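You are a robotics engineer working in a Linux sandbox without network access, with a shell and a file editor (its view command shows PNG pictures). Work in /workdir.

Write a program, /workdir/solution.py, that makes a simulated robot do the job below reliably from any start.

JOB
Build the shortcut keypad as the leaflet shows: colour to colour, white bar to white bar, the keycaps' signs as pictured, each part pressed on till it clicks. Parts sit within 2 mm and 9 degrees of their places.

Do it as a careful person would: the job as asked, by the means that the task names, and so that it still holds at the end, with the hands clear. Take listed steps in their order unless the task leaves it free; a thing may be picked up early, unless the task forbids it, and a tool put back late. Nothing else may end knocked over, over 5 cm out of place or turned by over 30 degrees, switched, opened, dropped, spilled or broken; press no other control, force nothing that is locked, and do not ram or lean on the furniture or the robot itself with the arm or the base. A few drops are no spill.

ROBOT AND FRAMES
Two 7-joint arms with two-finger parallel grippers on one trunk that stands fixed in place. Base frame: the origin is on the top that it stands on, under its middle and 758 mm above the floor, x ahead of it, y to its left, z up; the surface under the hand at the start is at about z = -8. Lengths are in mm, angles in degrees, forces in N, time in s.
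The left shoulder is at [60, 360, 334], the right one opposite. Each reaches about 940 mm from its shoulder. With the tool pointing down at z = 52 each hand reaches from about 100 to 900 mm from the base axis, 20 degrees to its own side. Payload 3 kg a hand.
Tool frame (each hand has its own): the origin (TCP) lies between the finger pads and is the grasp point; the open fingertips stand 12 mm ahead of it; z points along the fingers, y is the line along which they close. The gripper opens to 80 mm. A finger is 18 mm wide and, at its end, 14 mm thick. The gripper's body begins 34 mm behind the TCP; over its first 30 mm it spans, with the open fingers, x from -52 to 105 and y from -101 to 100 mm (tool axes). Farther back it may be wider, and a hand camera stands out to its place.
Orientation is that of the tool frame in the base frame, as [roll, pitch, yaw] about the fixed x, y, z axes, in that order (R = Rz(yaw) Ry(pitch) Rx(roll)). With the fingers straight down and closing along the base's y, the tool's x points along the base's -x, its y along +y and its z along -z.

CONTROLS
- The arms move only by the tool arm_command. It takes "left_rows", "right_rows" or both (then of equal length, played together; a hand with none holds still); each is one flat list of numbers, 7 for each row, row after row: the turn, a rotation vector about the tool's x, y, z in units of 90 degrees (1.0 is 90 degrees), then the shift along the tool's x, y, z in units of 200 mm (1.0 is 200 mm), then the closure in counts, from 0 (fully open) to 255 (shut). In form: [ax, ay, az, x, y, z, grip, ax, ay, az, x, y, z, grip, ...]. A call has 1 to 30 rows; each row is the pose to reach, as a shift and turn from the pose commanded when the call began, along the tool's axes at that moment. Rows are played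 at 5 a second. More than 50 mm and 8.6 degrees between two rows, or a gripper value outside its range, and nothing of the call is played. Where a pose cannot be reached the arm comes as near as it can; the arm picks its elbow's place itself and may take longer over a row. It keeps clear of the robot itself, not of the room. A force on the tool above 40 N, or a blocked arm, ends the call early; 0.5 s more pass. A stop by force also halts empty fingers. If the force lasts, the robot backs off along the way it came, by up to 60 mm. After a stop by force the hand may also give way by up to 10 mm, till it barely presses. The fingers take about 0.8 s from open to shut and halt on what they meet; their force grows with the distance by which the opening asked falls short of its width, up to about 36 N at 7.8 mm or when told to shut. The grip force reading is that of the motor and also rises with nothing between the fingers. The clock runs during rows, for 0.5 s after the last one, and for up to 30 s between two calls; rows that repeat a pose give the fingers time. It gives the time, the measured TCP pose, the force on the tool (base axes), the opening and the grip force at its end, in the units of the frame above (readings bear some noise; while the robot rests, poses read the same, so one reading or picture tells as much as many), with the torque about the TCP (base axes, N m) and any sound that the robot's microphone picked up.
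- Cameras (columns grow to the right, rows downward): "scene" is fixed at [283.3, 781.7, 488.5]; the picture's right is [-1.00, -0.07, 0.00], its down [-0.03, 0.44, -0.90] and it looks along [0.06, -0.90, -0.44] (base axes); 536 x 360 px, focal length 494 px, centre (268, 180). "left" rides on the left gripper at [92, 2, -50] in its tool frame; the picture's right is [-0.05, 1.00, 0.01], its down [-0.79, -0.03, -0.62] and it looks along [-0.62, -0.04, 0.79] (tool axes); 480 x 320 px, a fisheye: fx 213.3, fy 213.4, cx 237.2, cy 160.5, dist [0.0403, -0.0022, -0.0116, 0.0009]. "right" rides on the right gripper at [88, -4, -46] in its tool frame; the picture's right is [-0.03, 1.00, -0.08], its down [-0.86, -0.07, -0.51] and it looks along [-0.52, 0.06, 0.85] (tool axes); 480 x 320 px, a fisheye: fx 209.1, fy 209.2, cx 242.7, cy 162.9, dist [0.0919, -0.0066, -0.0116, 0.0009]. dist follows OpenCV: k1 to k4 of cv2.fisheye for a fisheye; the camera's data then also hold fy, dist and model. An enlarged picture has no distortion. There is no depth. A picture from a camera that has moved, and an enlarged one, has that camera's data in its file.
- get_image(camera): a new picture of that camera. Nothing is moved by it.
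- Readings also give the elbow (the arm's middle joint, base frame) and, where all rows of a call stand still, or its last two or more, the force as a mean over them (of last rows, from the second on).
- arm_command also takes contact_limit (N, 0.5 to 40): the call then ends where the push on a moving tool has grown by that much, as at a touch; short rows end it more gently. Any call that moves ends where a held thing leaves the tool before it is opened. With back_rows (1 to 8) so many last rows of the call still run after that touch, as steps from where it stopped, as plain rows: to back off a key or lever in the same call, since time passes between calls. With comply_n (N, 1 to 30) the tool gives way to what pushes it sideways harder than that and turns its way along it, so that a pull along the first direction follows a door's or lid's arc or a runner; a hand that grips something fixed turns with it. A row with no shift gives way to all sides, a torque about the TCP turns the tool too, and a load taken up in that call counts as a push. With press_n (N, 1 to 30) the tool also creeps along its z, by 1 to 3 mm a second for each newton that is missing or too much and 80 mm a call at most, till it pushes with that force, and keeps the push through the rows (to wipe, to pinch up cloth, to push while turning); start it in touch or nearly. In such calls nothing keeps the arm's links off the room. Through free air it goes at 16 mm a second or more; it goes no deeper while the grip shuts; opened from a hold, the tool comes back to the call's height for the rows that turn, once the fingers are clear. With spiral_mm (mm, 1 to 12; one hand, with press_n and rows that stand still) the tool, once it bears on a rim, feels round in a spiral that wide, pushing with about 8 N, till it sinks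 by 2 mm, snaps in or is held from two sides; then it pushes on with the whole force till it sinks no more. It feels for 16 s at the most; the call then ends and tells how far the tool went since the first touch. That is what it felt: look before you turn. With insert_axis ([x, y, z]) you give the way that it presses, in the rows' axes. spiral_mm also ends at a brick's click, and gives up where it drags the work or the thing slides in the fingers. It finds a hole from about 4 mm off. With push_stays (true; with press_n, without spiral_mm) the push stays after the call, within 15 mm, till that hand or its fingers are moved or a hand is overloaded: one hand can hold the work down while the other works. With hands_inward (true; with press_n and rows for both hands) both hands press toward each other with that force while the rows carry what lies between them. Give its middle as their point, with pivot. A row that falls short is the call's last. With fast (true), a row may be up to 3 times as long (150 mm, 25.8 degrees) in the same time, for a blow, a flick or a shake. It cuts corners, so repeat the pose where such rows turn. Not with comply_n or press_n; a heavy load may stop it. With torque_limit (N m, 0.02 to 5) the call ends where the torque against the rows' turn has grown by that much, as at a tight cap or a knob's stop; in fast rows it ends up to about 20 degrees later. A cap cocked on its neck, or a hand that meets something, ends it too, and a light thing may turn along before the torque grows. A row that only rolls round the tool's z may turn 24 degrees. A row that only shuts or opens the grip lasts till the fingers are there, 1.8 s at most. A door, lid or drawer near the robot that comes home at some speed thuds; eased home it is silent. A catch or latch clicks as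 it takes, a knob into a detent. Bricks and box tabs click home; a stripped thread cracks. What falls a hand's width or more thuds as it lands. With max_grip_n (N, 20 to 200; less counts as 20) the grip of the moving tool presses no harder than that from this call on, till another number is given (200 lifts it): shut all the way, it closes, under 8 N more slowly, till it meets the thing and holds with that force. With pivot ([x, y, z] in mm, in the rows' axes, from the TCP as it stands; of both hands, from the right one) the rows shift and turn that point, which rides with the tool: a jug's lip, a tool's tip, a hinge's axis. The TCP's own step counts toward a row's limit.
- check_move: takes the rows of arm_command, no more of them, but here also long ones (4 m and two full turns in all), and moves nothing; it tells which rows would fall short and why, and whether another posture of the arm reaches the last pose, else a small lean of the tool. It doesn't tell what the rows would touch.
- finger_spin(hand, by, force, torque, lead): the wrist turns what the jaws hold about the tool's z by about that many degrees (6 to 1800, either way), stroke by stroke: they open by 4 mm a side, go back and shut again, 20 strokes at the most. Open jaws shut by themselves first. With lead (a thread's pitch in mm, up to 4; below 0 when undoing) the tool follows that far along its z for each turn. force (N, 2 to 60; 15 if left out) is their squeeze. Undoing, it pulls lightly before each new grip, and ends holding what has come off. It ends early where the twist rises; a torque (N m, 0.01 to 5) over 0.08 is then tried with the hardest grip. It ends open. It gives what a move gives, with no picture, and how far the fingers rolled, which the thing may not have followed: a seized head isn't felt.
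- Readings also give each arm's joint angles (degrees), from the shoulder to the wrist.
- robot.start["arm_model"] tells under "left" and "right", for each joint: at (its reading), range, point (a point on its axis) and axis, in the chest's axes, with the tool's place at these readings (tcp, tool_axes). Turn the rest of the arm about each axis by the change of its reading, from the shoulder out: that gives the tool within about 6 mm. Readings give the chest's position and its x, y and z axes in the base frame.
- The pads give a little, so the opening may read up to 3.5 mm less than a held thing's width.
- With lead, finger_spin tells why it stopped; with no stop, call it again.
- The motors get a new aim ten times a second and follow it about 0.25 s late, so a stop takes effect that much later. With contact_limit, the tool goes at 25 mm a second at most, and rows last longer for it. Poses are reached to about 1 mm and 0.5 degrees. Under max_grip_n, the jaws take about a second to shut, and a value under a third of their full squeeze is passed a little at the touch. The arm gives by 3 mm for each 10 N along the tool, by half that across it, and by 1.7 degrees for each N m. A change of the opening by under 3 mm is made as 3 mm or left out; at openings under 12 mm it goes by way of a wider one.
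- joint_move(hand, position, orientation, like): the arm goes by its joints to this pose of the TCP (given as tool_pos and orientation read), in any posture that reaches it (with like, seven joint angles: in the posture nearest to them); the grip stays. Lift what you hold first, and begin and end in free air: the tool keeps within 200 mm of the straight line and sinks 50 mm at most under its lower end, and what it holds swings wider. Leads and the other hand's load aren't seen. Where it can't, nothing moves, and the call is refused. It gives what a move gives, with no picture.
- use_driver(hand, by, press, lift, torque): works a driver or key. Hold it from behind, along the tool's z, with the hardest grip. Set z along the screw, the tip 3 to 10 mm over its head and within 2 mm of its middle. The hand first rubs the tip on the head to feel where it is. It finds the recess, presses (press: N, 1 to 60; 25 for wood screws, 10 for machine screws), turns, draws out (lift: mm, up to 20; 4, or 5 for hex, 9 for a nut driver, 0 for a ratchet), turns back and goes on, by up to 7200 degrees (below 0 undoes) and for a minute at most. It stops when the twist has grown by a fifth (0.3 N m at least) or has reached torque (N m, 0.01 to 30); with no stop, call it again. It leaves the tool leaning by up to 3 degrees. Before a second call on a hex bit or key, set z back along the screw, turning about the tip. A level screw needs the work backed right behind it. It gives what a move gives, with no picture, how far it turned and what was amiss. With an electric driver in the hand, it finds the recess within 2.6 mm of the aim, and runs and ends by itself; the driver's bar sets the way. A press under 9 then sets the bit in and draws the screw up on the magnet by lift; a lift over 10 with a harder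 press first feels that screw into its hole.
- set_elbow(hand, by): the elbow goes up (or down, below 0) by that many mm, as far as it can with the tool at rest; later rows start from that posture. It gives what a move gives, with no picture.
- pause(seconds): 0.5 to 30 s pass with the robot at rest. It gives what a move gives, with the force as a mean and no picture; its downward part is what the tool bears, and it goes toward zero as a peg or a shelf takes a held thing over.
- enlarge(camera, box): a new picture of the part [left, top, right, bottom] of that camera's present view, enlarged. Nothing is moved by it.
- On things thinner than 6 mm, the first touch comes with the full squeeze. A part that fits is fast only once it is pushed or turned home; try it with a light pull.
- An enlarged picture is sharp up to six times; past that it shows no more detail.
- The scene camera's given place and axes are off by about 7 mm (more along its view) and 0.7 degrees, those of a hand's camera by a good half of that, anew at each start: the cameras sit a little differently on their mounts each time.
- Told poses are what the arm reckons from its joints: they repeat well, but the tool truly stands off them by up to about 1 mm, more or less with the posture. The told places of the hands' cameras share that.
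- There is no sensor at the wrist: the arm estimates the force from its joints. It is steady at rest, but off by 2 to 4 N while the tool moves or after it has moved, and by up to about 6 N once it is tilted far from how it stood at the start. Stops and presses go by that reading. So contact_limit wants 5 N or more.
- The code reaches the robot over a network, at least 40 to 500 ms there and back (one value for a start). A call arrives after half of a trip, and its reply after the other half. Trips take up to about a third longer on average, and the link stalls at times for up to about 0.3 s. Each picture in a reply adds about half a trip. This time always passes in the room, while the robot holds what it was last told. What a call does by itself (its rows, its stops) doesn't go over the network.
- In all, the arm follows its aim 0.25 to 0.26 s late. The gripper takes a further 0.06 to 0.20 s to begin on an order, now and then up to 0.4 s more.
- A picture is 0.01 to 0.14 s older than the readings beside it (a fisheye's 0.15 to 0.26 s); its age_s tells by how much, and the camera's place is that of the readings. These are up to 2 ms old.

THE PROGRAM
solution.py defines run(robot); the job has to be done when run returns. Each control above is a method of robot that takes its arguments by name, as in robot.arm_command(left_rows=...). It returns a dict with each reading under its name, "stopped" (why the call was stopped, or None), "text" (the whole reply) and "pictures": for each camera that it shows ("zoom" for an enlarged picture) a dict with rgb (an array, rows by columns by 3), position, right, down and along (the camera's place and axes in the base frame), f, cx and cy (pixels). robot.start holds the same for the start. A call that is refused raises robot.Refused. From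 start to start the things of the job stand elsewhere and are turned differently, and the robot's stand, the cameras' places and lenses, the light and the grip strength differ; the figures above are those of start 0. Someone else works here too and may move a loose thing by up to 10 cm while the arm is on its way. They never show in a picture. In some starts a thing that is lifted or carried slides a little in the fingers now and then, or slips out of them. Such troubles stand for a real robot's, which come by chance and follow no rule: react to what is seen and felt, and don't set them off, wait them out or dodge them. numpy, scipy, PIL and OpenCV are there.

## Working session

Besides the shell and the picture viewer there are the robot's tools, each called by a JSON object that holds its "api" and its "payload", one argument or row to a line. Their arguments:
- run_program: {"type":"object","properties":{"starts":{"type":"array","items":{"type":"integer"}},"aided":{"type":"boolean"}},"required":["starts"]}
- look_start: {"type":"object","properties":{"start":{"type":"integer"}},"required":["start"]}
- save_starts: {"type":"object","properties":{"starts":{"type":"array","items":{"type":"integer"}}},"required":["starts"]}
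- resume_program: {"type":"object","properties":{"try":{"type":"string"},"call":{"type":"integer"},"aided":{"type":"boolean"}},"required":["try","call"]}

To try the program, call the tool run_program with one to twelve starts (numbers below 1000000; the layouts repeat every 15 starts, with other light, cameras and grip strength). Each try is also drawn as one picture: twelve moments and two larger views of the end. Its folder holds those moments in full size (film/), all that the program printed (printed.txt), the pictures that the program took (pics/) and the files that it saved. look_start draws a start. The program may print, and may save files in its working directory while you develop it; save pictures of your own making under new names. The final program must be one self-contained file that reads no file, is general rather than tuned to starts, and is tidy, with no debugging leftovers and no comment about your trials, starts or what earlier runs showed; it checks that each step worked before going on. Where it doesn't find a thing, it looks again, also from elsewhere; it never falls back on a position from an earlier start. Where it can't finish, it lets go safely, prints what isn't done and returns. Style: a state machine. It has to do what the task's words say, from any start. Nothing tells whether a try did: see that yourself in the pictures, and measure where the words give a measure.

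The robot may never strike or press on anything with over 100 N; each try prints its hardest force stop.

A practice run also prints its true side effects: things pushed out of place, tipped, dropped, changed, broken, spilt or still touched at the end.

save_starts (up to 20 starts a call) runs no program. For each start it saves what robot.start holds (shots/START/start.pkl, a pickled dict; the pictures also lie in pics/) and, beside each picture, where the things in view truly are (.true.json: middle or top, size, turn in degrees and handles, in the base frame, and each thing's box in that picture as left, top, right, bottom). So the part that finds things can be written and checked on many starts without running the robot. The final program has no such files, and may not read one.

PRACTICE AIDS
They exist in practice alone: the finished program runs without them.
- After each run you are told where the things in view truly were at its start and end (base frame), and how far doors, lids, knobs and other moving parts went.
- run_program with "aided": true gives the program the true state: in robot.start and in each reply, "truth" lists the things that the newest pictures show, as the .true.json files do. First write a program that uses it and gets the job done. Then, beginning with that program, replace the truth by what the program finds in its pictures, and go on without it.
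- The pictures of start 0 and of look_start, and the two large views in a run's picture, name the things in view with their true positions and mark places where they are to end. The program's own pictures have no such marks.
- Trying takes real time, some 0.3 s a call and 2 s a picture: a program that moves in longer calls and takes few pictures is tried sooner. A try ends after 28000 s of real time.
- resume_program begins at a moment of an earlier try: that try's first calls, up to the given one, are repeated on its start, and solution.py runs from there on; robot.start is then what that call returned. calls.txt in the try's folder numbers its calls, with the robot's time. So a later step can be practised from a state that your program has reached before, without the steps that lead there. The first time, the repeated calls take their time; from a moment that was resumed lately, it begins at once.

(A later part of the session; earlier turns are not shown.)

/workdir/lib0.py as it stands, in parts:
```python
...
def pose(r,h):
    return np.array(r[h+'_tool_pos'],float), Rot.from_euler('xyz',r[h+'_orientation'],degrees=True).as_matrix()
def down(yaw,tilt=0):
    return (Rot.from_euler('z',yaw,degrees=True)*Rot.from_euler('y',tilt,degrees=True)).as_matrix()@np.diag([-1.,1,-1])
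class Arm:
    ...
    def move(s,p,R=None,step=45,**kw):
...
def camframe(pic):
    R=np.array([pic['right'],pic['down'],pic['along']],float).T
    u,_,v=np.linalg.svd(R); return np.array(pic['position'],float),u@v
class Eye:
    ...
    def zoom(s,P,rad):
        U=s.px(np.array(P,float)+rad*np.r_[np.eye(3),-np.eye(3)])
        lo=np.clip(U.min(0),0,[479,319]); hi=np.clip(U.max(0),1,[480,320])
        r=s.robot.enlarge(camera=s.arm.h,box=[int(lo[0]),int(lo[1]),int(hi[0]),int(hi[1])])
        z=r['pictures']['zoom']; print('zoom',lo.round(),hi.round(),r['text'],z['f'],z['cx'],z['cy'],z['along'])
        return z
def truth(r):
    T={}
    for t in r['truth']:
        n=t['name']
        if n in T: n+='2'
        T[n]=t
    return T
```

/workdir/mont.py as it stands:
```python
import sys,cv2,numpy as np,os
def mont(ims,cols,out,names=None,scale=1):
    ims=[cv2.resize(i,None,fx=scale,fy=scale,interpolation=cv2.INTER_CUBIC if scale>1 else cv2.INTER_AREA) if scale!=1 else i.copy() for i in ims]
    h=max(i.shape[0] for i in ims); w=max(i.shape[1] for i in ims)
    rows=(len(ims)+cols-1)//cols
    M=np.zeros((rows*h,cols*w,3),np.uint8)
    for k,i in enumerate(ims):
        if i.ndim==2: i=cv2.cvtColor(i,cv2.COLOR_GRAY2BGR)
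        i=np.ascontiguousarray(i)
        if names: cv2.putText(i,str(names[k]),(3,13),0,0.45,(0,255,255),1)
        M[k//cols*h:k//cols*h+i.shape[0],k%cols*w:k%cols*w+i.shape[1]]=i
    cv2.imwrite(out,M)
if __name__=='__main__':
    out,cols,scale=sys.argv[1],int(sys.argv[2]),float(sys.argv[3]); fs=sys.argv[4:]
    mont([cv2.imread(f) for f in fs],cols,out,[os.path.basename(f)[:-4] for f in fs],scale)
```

View /workdir/v/a.png

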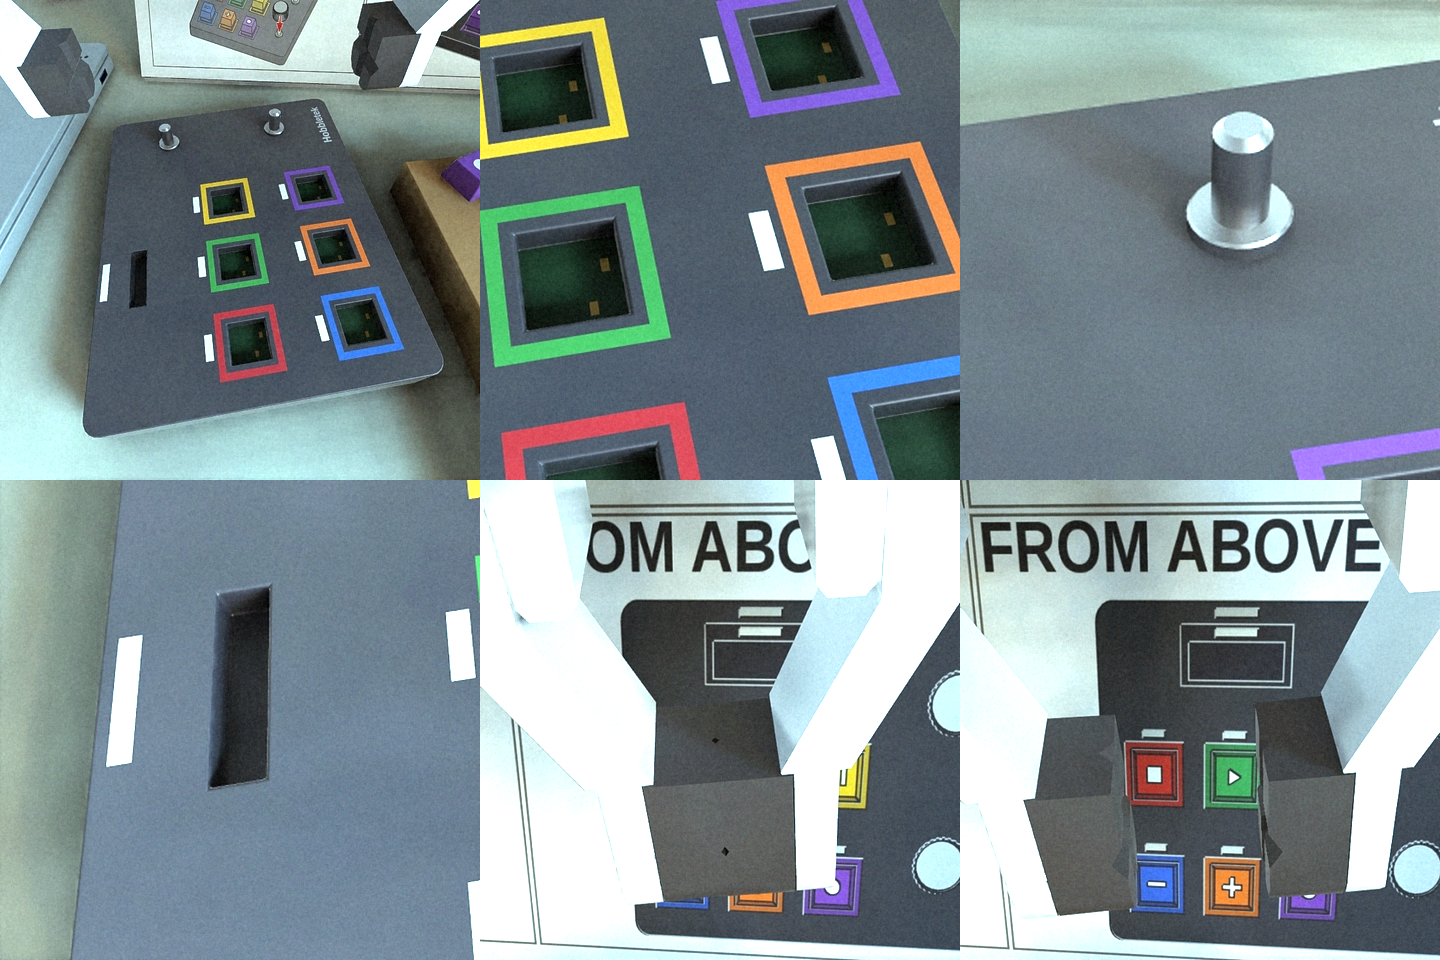

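View /workdir/v/b.png

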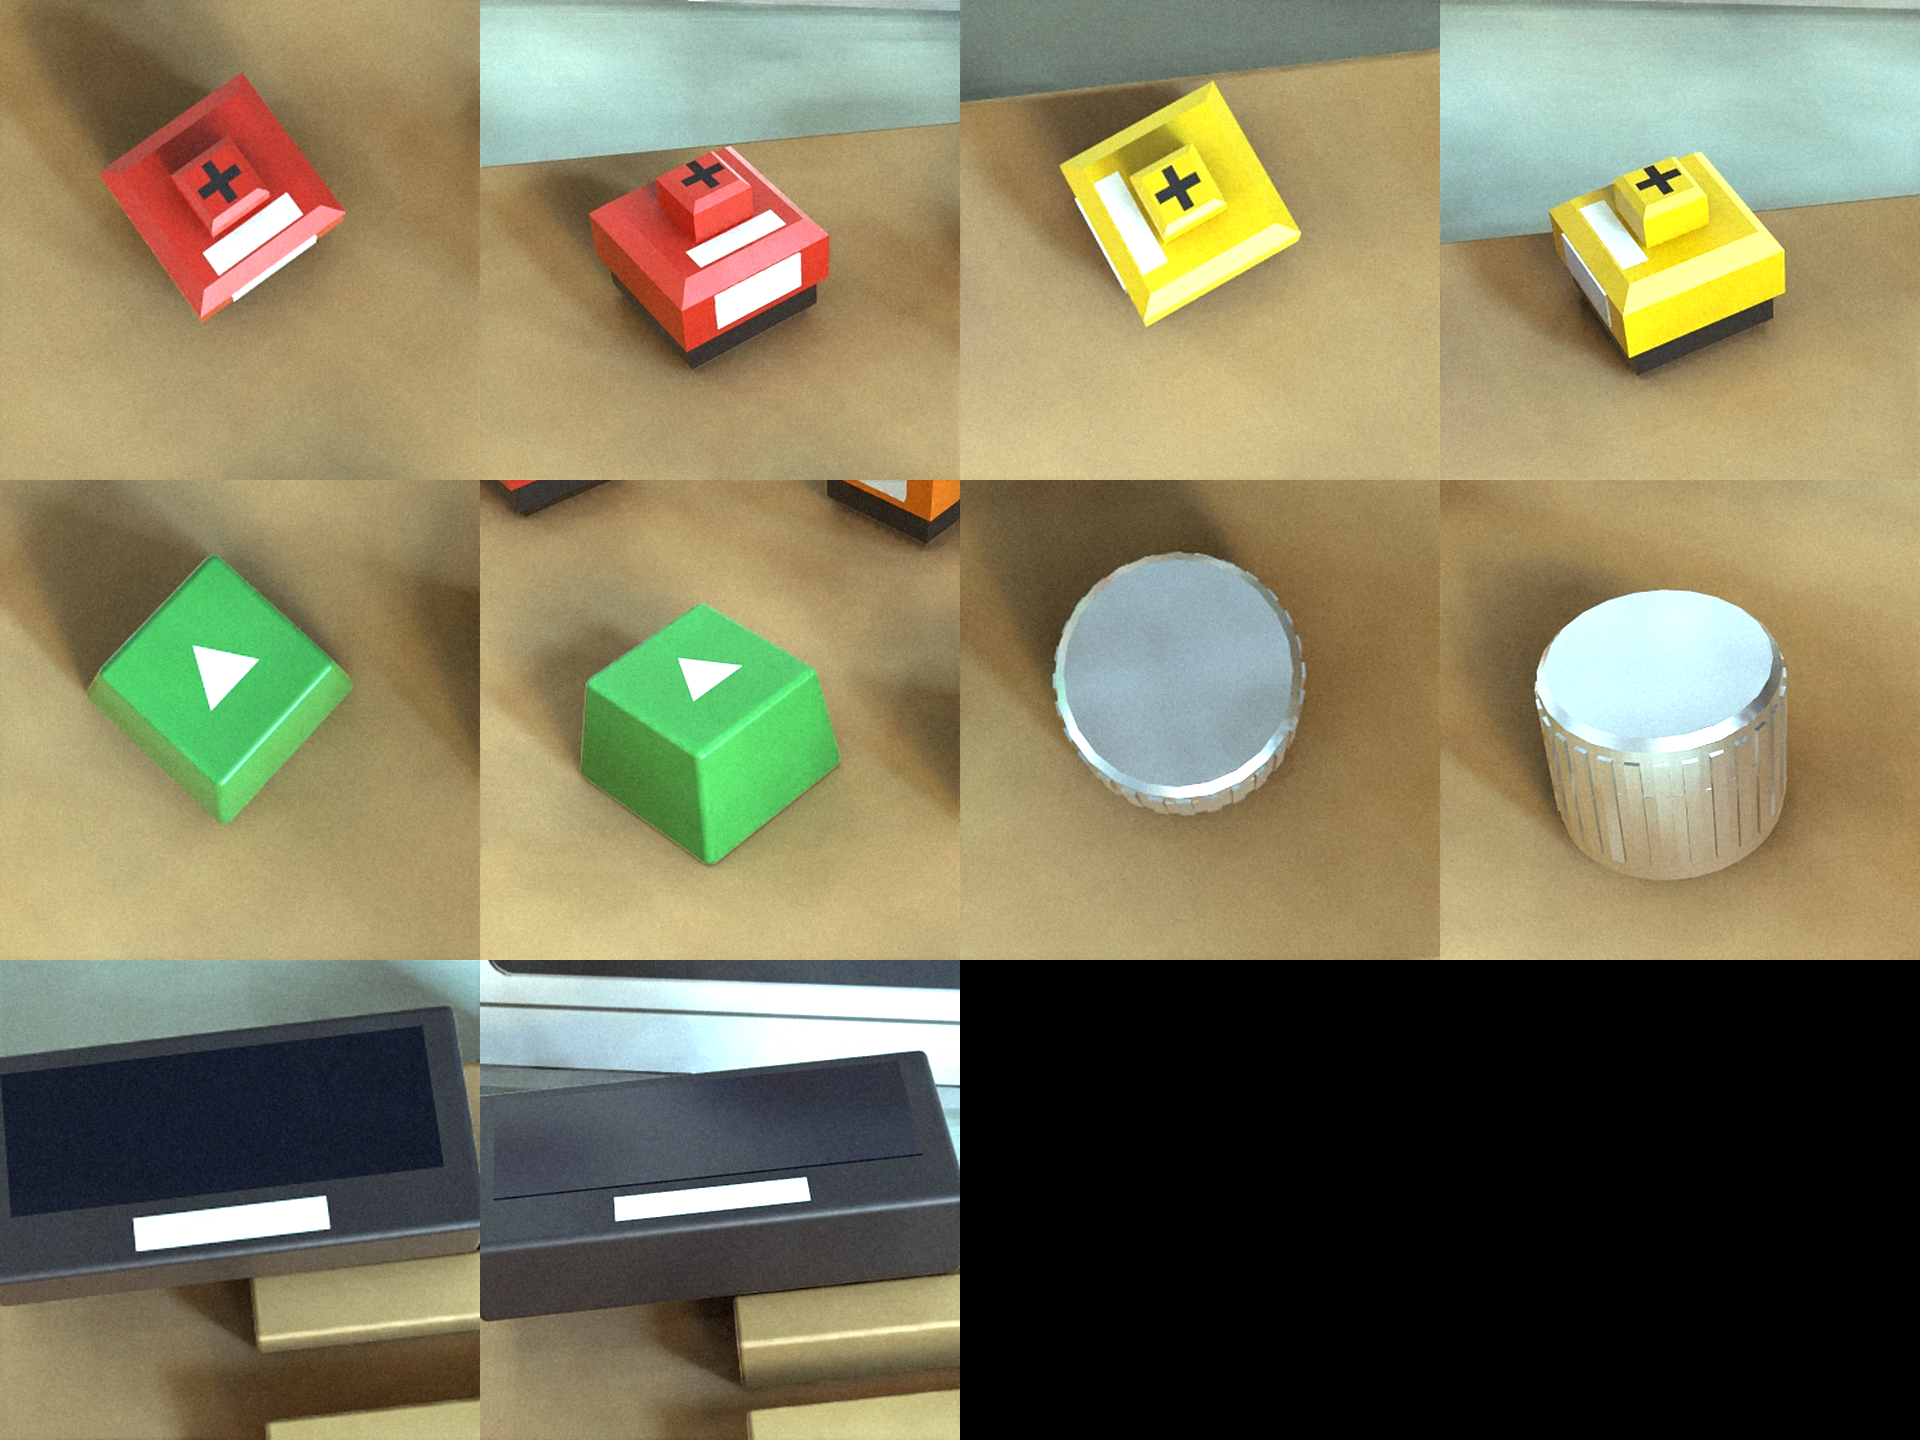

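```bash
cd /workdir && cat lib0.py > solution.py; cat >> solution.py <<'E'
import time
def run(robot):
    T=truth(robot.start)
    a=Arm(robot,'left'); e=Eye(robot,a)
    V=[]
    def shot(tag,P,rad):
        a.r=robot.pause(seconds=0.5)
        z=e.zoom(P,rad); V.append(dict(tag=tag,pic=z,pose=pose(a.r,'left'),gap=a.r['left_finger_gap'],q=a.r['left_joint angles']))
    a.move([420,157,300]); a.move([330,126,200])
    c=np.array([320,126,14.])
    for yaw,tilt,h in ((0,0,90),(0,25,150),(-60,20,100),(-120,0,90),(-120,25,110),(-60,-10,70),(50,20,100),(90,0,80)):
        R=down(yaw,tilt); cam=R@e.R; ax=cam[:,2]; pc=c-ax*(h+50)/-ax[2]
        a.move(pc-R@e.t,R); print(yaw,a.r['stopped'],a.r['left_joint angles']); shot('case',c,70)
    a.move([300,50,120],down(0,0))
    for n in ('yellow key switch','red keycap','green keycap','yellow keycap','blue keycap','orange keycap','purple keycap','volume knob2','display'):
        c=np.array(T[n]['centre'])
        for yaw,tilt,h in ((0,25,60),(-90,0,25),(-40,-10,25)) if 'keycap' not in n or 'green' in n else ((0,25,60),):
            R=down(yaw,tilt); cam=R@e.R; ax=cam[:,2]; pc=c-ax*(h+50)/-ax[2]
            p=pc-R@e.t; p[2]=max(p[2],60)
            a.move(p,R); print(n,yaw,a.r['stopped'],a.r['left_joint angles']); shot(n,c,30 if n=='display' else 22)
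    a.move([330,60,100],down(0,0))
    for g in (0,128,200,255):
        a.grip=g; a.move([330,60,100],down(0,0)); shot('fingers',[330,60,100],22+(255-g)*.12)
    pickle.dump(dict(V=V,T=T,t=e.t,R=e.R),open('views.pkl','wb'))
    p0,R0=pose(a.r,'left')
    for rad in (320,280,250,220,190):
        for yaw in (-180,-135,-90,-45,0,45,90):
            p=np.array([60+rad*.707,360-rad*.707,40]); R=down(yaw)
            d=R0.T@(p-p0)
            r=robot.check_move(left_rows=[0,0,-yaw/90,*map(float,d/200),0]); print(rad,yaw,r['text'][:250])
E
```

```text
(no output)
```

{"api": "run_program", "payload": {
  "starts": [13],
  "aided": true
}}

```text
start 13: the program ran to its end; ended at 122 s after 126 calls; force stops 0; side effects: none; picture: runs/007_start13/film.png
truly, at the start (base frame, mm): keypad case middle [325.0, 126.0, 10.0], turned 5.0 degrees; red key switch middle [324.0, -64.0, 25.0], turned 121.0 degrees; red keycap middle [263.0, -1.0, 23.0], turned 163.0 degrees; green key switch middle [211.0, -117.0, 25.0], turned -33.0 degrees; green keycap middle [274.0, -81.0, 23.0], turned 42.0 degrees; yellow key switch middle [334.0, -14.0, 25.0], turned 24.0 degrees; yellow keycap middle [261.0, -42.0, 23.0], turned 167.0 degrees; blue key switch middle [216.0, -63.0, 25.0], turned -107.0 degrees; blue keycap middle [223.0, -20.0, 23.0], turned -133.0 degrees; orange key switch middle [313.0, -105.0, 25.0], turned 43.0 degrees; orange keycap middle [266.0, -116.0, 23.0], turned 68.0 degrees; purple key switch middle [209.0, 18.0, 25.0], turned 178.0 degrees; purple keycap middle [331.0, 21.0, 23.0], turned 21.0 degrees; volume knob middle [210.0, -153.0, 25.0], turned -170.0 degrees; volume knob middle [279.0, -160.0, 25.0], turned -137.0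 degrees; display middle [340.0, -146.0, 25.0], turned 92.0 degrees
truly, at the end (base frame, mm): keypad case middle [325.0, 126.0, 10.0], turned 5.0 degrees; red key switch middle [324.0, -64.0, 25.0], turned 121.0 degrees; red keycap middle [263.0, -1.0, 23.0], turned 163.0 degrees; green key switch middle [211.0, -117.0, 25.0], turned -33.0 degrees; green keycap middle [274.0, -81.0, 23.0], turned 42.0 degrees; yellow key switch middle [334.0, -14.0, 25.0], turned 24.0 degrees; yellow keycap middle [261.0, -42.0, 23.0], turned 167.0 degrees; blue key switch middle [216.0, -63.0, 25.0], turned -107.0 degrees; blue keycap middle [223.0, -20.0, 23.0], turned -133.0 degrees; orange key switch middle [313.0, -105.0, 25.0], turned 43.0 degrees; orange keycap middle [266.0, -116.0, 23.0], turned 68.0 degrees; purple key switch middle [209.0, 18.0, 25.0], turned 178.0 degrees; purple keycap middle [331.0, 21.0, 23.0], turned 21.0 degrees; volume knob middle [210.0, -153.0, 25.0], turned -170.0 degrees; volume knob middle [279.0, -160.0, 25.0], turned -137.0 degrees; display middle [340.0, -146.0, 25.0], turned 92.0 degrees
.] [330. 320.] 2.16 times; it has an f, cx and cy of its own 500.1 202.8 -6.7 [ 0.586   0.0016 -0.8103]
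zoom [169. 208.] [308. 320.] 2.84 times; it has an f, cx and cy of its own 658.7 201.8 -101.2 [ 0.5873 -0.0055 -0.8093]
zoom [185. 217.] [295. 312.] 3.77 times; it has an f, cx and cy of its own 872.8 185.5 -200.4 [ 0.587  -0.0055 -0.8095]
320 -180 every row is in reach
320 -135 every row is in reach
320 -90 every row is in reach
320 -45 every row is in reach
320 0 every row is in reach
320 45 every row is in reach
320 90 every row is in reach
280 -180 every row is in reach
280 -135 every row is in reach
280 -90 every row is in reach
280 -45 every row is in reach
280 0 every row is in reach
280 45 every row is in reach
280 90 every row is in reach
250 -180 every row is in reach
250 -135 every row is in reach
250 -90 every row is in reach
250 -45 every row is in reach
250 0 every row is in reach
250 45 every row is in reach
250 90 every row is in reach
220 -180 every row is in reach
220 -135 every row is in reach
220 -90 every row is in reach
220 -45 every row is in reach
220 0 every row is in reach
220 45 every row is in reach
220 90 every row is in reach
190 -180 left hand would fall short: row 1 (row 1: joint 4, 7 at its end (1 is at the shoulder); short by 5.0 mm and 3.0 degrees; another posture of the arm reaches the last pose)
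190 -135 left hand would fall short: row 1 (row 1: the arm would meet the robot's body; short by 17.0 mm and 10.0 degrees; no clear posture reaches the last pose from here; it does with the tool turned by [21.0, 21.0, 0.0] degrees about the base axes)
190 -90 left hand would fall short: row 1 (row 1: joint 4 at its end (1 is at the shoulder); short by 32.0 mm and 13.0 degrees; another posture of the arm reaches the last pose)
190 -45 left hand would fall short: row 1 (row 1: joint 4 at its end (1 is at the shoulder); short by 34.0 mm and 7.0 degrees; no clear posture reaches the last pose from here; it does with the tool turned by [0.0, 30.0, 0.0] degrees about the base axes)
190 0 every row is in reach
190 45 left hand would fall short: row 1 (row 1: joint 4 at its end (1 is at the shoulder); short by 34.0 mm and 7.0 degrees; no clear posture reaches the last pose from here; it does with the tool turned by [0.0, 30.0, 0.0] degrees about the base axes)
190 90 left hand would fall short: row 1 (row 1: joint 4 at its end (1 is at the shoulder); short by 32.0 mm and 13.0 degrees; another posture of the arm reaches the last pose)
```

```bash
cd /workdir && d=$(ls -d runs/* | tail -1); echo $d; ls $d; grep -v ^zoom $d/printed.txt
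```

```text
runs/007_start13
calls.txt
film
film.png
pics
printed.txt
solution.py
views.pkl
0 None [25.5, -5.5, 20.2, 167.8, 6.3, 17.5, 39.6]
0 None [22.8, 0.9, 11.7, 148.8, 17.6, 52.9, 20.7]
-60 None [27.7, 8.9, 15.9, 148.1, -11.3, 43.7, -6.3]
-120 None [25.5, -3.4, 14.2, 165.8, 3.0, 17.3, -83.5]
-120 None [27.1, 4.3, 24.2, 154.8, -42.4, 39.1, -31.4]
-60 None [50.4, -4.9, -1.1, 173.2, 42.1, 2.5, -52.4]
50 None [32.6, 1.5, 4.1, 160.4, 47.9, 27.4, 42.1]
90 None [140.3, 34.8, -82.5, 157.9, 67.0, 38.1, 88.1]
yellow key switch 0 None [93.9, 39.2, -49.2, 123.1, 53.4, 64.4, 7.9]
yellow key switch -90 None [100.8, 28.8, -39.8, 136.1, 41.8, 27.2, -63.8]
yellow key switch -40 None [106.5, 28.2, -42.6, 141.5, 63.2, 15.9, -31.9]
red keycap 0 None [103.1, 31.6, -50.1, 134.6, 54.6, 57.5, 10.0]
green keycap 0 None [99.9, 38.7, -45.8, 121.1, 56.0, 62.6, 16.4]
green keycap -90 None [106.8, 31.2, -37.6, 130.8, 40.3, 29.8, -53.2]
green keycap -40 None [116.0, 31.8, -43.0, 137.4, 56.2, 17.5, -14.7]
yellow keycap 0 None [101.7, 34.2, -47.1, 128.7, 55.2, 59.6, 13.7]
blue keycap 0 None [107.9, 29.5, -49.1, 136.7, 56.8, 55.3, 13.4]
orange keycap 0 None [99.8, 41.3, -44.5, 115.9, 56.7, 64.4, 19.3]
purple keycap 0 None [94.1, 36.2, -50.6, 128.4, 52.5, 62.3, 4.8]
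volume knob2 0 None [96.2, 46.1, -42.0, 105.8, 56.1, 67.8, 23.5]
volume knob2 -90 None [104.8, 40.1, -36.4, 115.1, 38.5, 37.5, -46.9]
volume knob2 -40 None [115.2, 40.4, -43.9, 123.6, 53.1, 25.8, -7.7]
display 0 None [91.7, 48.4, -43.2, 102.2, 54.2, 68.5, 18.9]
display -90 None [99.0, 42.2, -37.4, 112.0, 39.8, 39.4, -53.2]
display -40 None [107.8, 41.8, -43.6, 120.7, 54.0, 27.6, -14.1]
320 -180 every row is in reach
320 -135 every row is in reach
320 -90 every row is in reach
320 -45 every row is in reach
320 0 every row is in reach
320 45 every row is in reach
320 90 every row is in reach
280 -180 every row is in reach
280 -135 every row is in reach
280 -90 every row is in reach
280 -45 every row is in reach
280 0 every row is in reach
280 45 every row is in reach
280 90 every row is in reach
250 -180 every row is in reach
250 -135 every row is in reach
250 -90 every row is in reach
250 -45 every row is in reach
250 0 every row is in reach
250 45 every row is in reach
250 90 every row is in reach
220 -180 every row is in reach
220 -135 every row is in reach
220 -90 every row is in reach
220 -45 every row is in reach
220 0 every row is in reach
220 45 every row is in reach
220 90 every row is in reach
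190 -180 left hand would fall short: row 1 (row 1: joint 4, 7 at its end (1 is at the shoulder); short by 5.0 mm and 3.0 degrees; another posture of the arm reaches the last pose)
190 -135 left hand would fall short: row 1 (row 1: the arm would meet the robot's body; short by 17.0 mm and 10.0 degrees; no clear posture reaches the last pose from here; it does with the tool turned by [21.0, 21.0, 0.0] degrees about the base axes)
190 -90 left hand would fall short: row 1 (row 1: joint 4 at its end (1 is at the shoulder); short by 32.0 mm and 13.0 degrees; another posture of the arm reaches the last pose)
190 -45 left hand would fall short: row 1 (row 1: joint 4 at its end (1 is at the shoulder); short by 34.0 mm and 7.0 degrees; no clear posture reaches the last pose from here; it does with the tool turned by [0.0, 30.0, 0.0] degrees about the base axes)
190 0 every row is in reach
190 45 left hand would fall short: row 1 (row 1: joint 4 at its end (1 is at the shoulder); short by 34.0 mm and 7.0 degrees; no clear posture reaches the last pose from here; it does with the tool turned by [0.0, 30.0, 0.0] degrees about the base axes)
190 90 left hand would fall short: row 1 (row 1: joint 4 at its end (1 is at the shoulder); short by 32.0 mm and 13.0 degrees; another posture of the arm reaches the last pose)
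```

```bash
cd /workdir && cp runs/007_start13/views.pkl views13.pkl && cat > rect.py <<'E'
import pickle,numpy as np,cv2
from lib0 import *
from mont import mont
D=pickle.load(open('views13.pkl','rb')); V=D['V'];T=D['T']
print(D['t'],D['R'])
def rect(pic,c,yaw,half,res):
    n=int(2*half*res); g=(np.arange(n)+.5)/res-half
    X,Y=np.meshgrid(g,-g); a=np.radians(yaw)
    P=np.stack([c[0]+X*np.cos(a)-Y*np.sin(a),c[1]+X*np.sin(a)+Y*np.cos(a),X*0+c[2]],-1)
    p,R=camframe(pic); q=(P-p)@R
    im=cv2.remap(pic['rgb'][...,::-1].copy(),(pic['f']*q[...,0]/q[...,2]+pic['cx']-.5).astype('f4'),(pic['f']*q[...,1]/q[...,2]+pic['cy']-.5).astype('f4'),cv2.INTER_CUBIC)
    im=cv2.convertScaleAbs(im,alpha=1.4); o=im.copy()
    st=10 if half>40 else 2
    for k in range(-int(half//st)*st,int(half)+1,st):
        u=int((k+half)*res); col=(0,255,255) if k==0 else (255,255,255)
        cv2.line(o,(u,0),(u,n),col,1);cv2.line(o,(0,u),(n,u),col,1)
    return cv2.addWeighted(im,.75,o,.25,0)
if __name__=='__main__':
    cv2.imwrite('v/a.png',rect(V[1]['pic'],[325,126,14],5,80,8))
    ims=[]
    for v in V[8:]:
        if v['tag']=='fingers' or v['pic']['along'][2]>-.95: continue
        t=T[v['tag']]; ims.append(rect(v['pic'],[*t['centre'][:2],t['foot_top_z'][1]],t['yaw'],*((25,10) if v['tag']=='display' else (12.5,20))))
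    mont(ims,3,'v/b.png')
    mont([cv2.convertScaleAbs(v['pic']['rgb'][::-1,::-1,::-1],alpha=1.1) for v in V if v['tag'] in('fingers','display')]+[V[9]['pic']['rgb'][::-1,::-1,::-1],V[10]['pic']['rgb'][::-1,::-1,::-1]],3,'v/c.png')
E
python rect.py
```

```text
[ 82.6  -1.3 -47.4] [[-0.07485278 -0.80663743 -0.58628758]
 [ 0.99592447 -0.09013661 -0.00313866]
 [-0.05031421 -0.58413308  0.81009692]]
```

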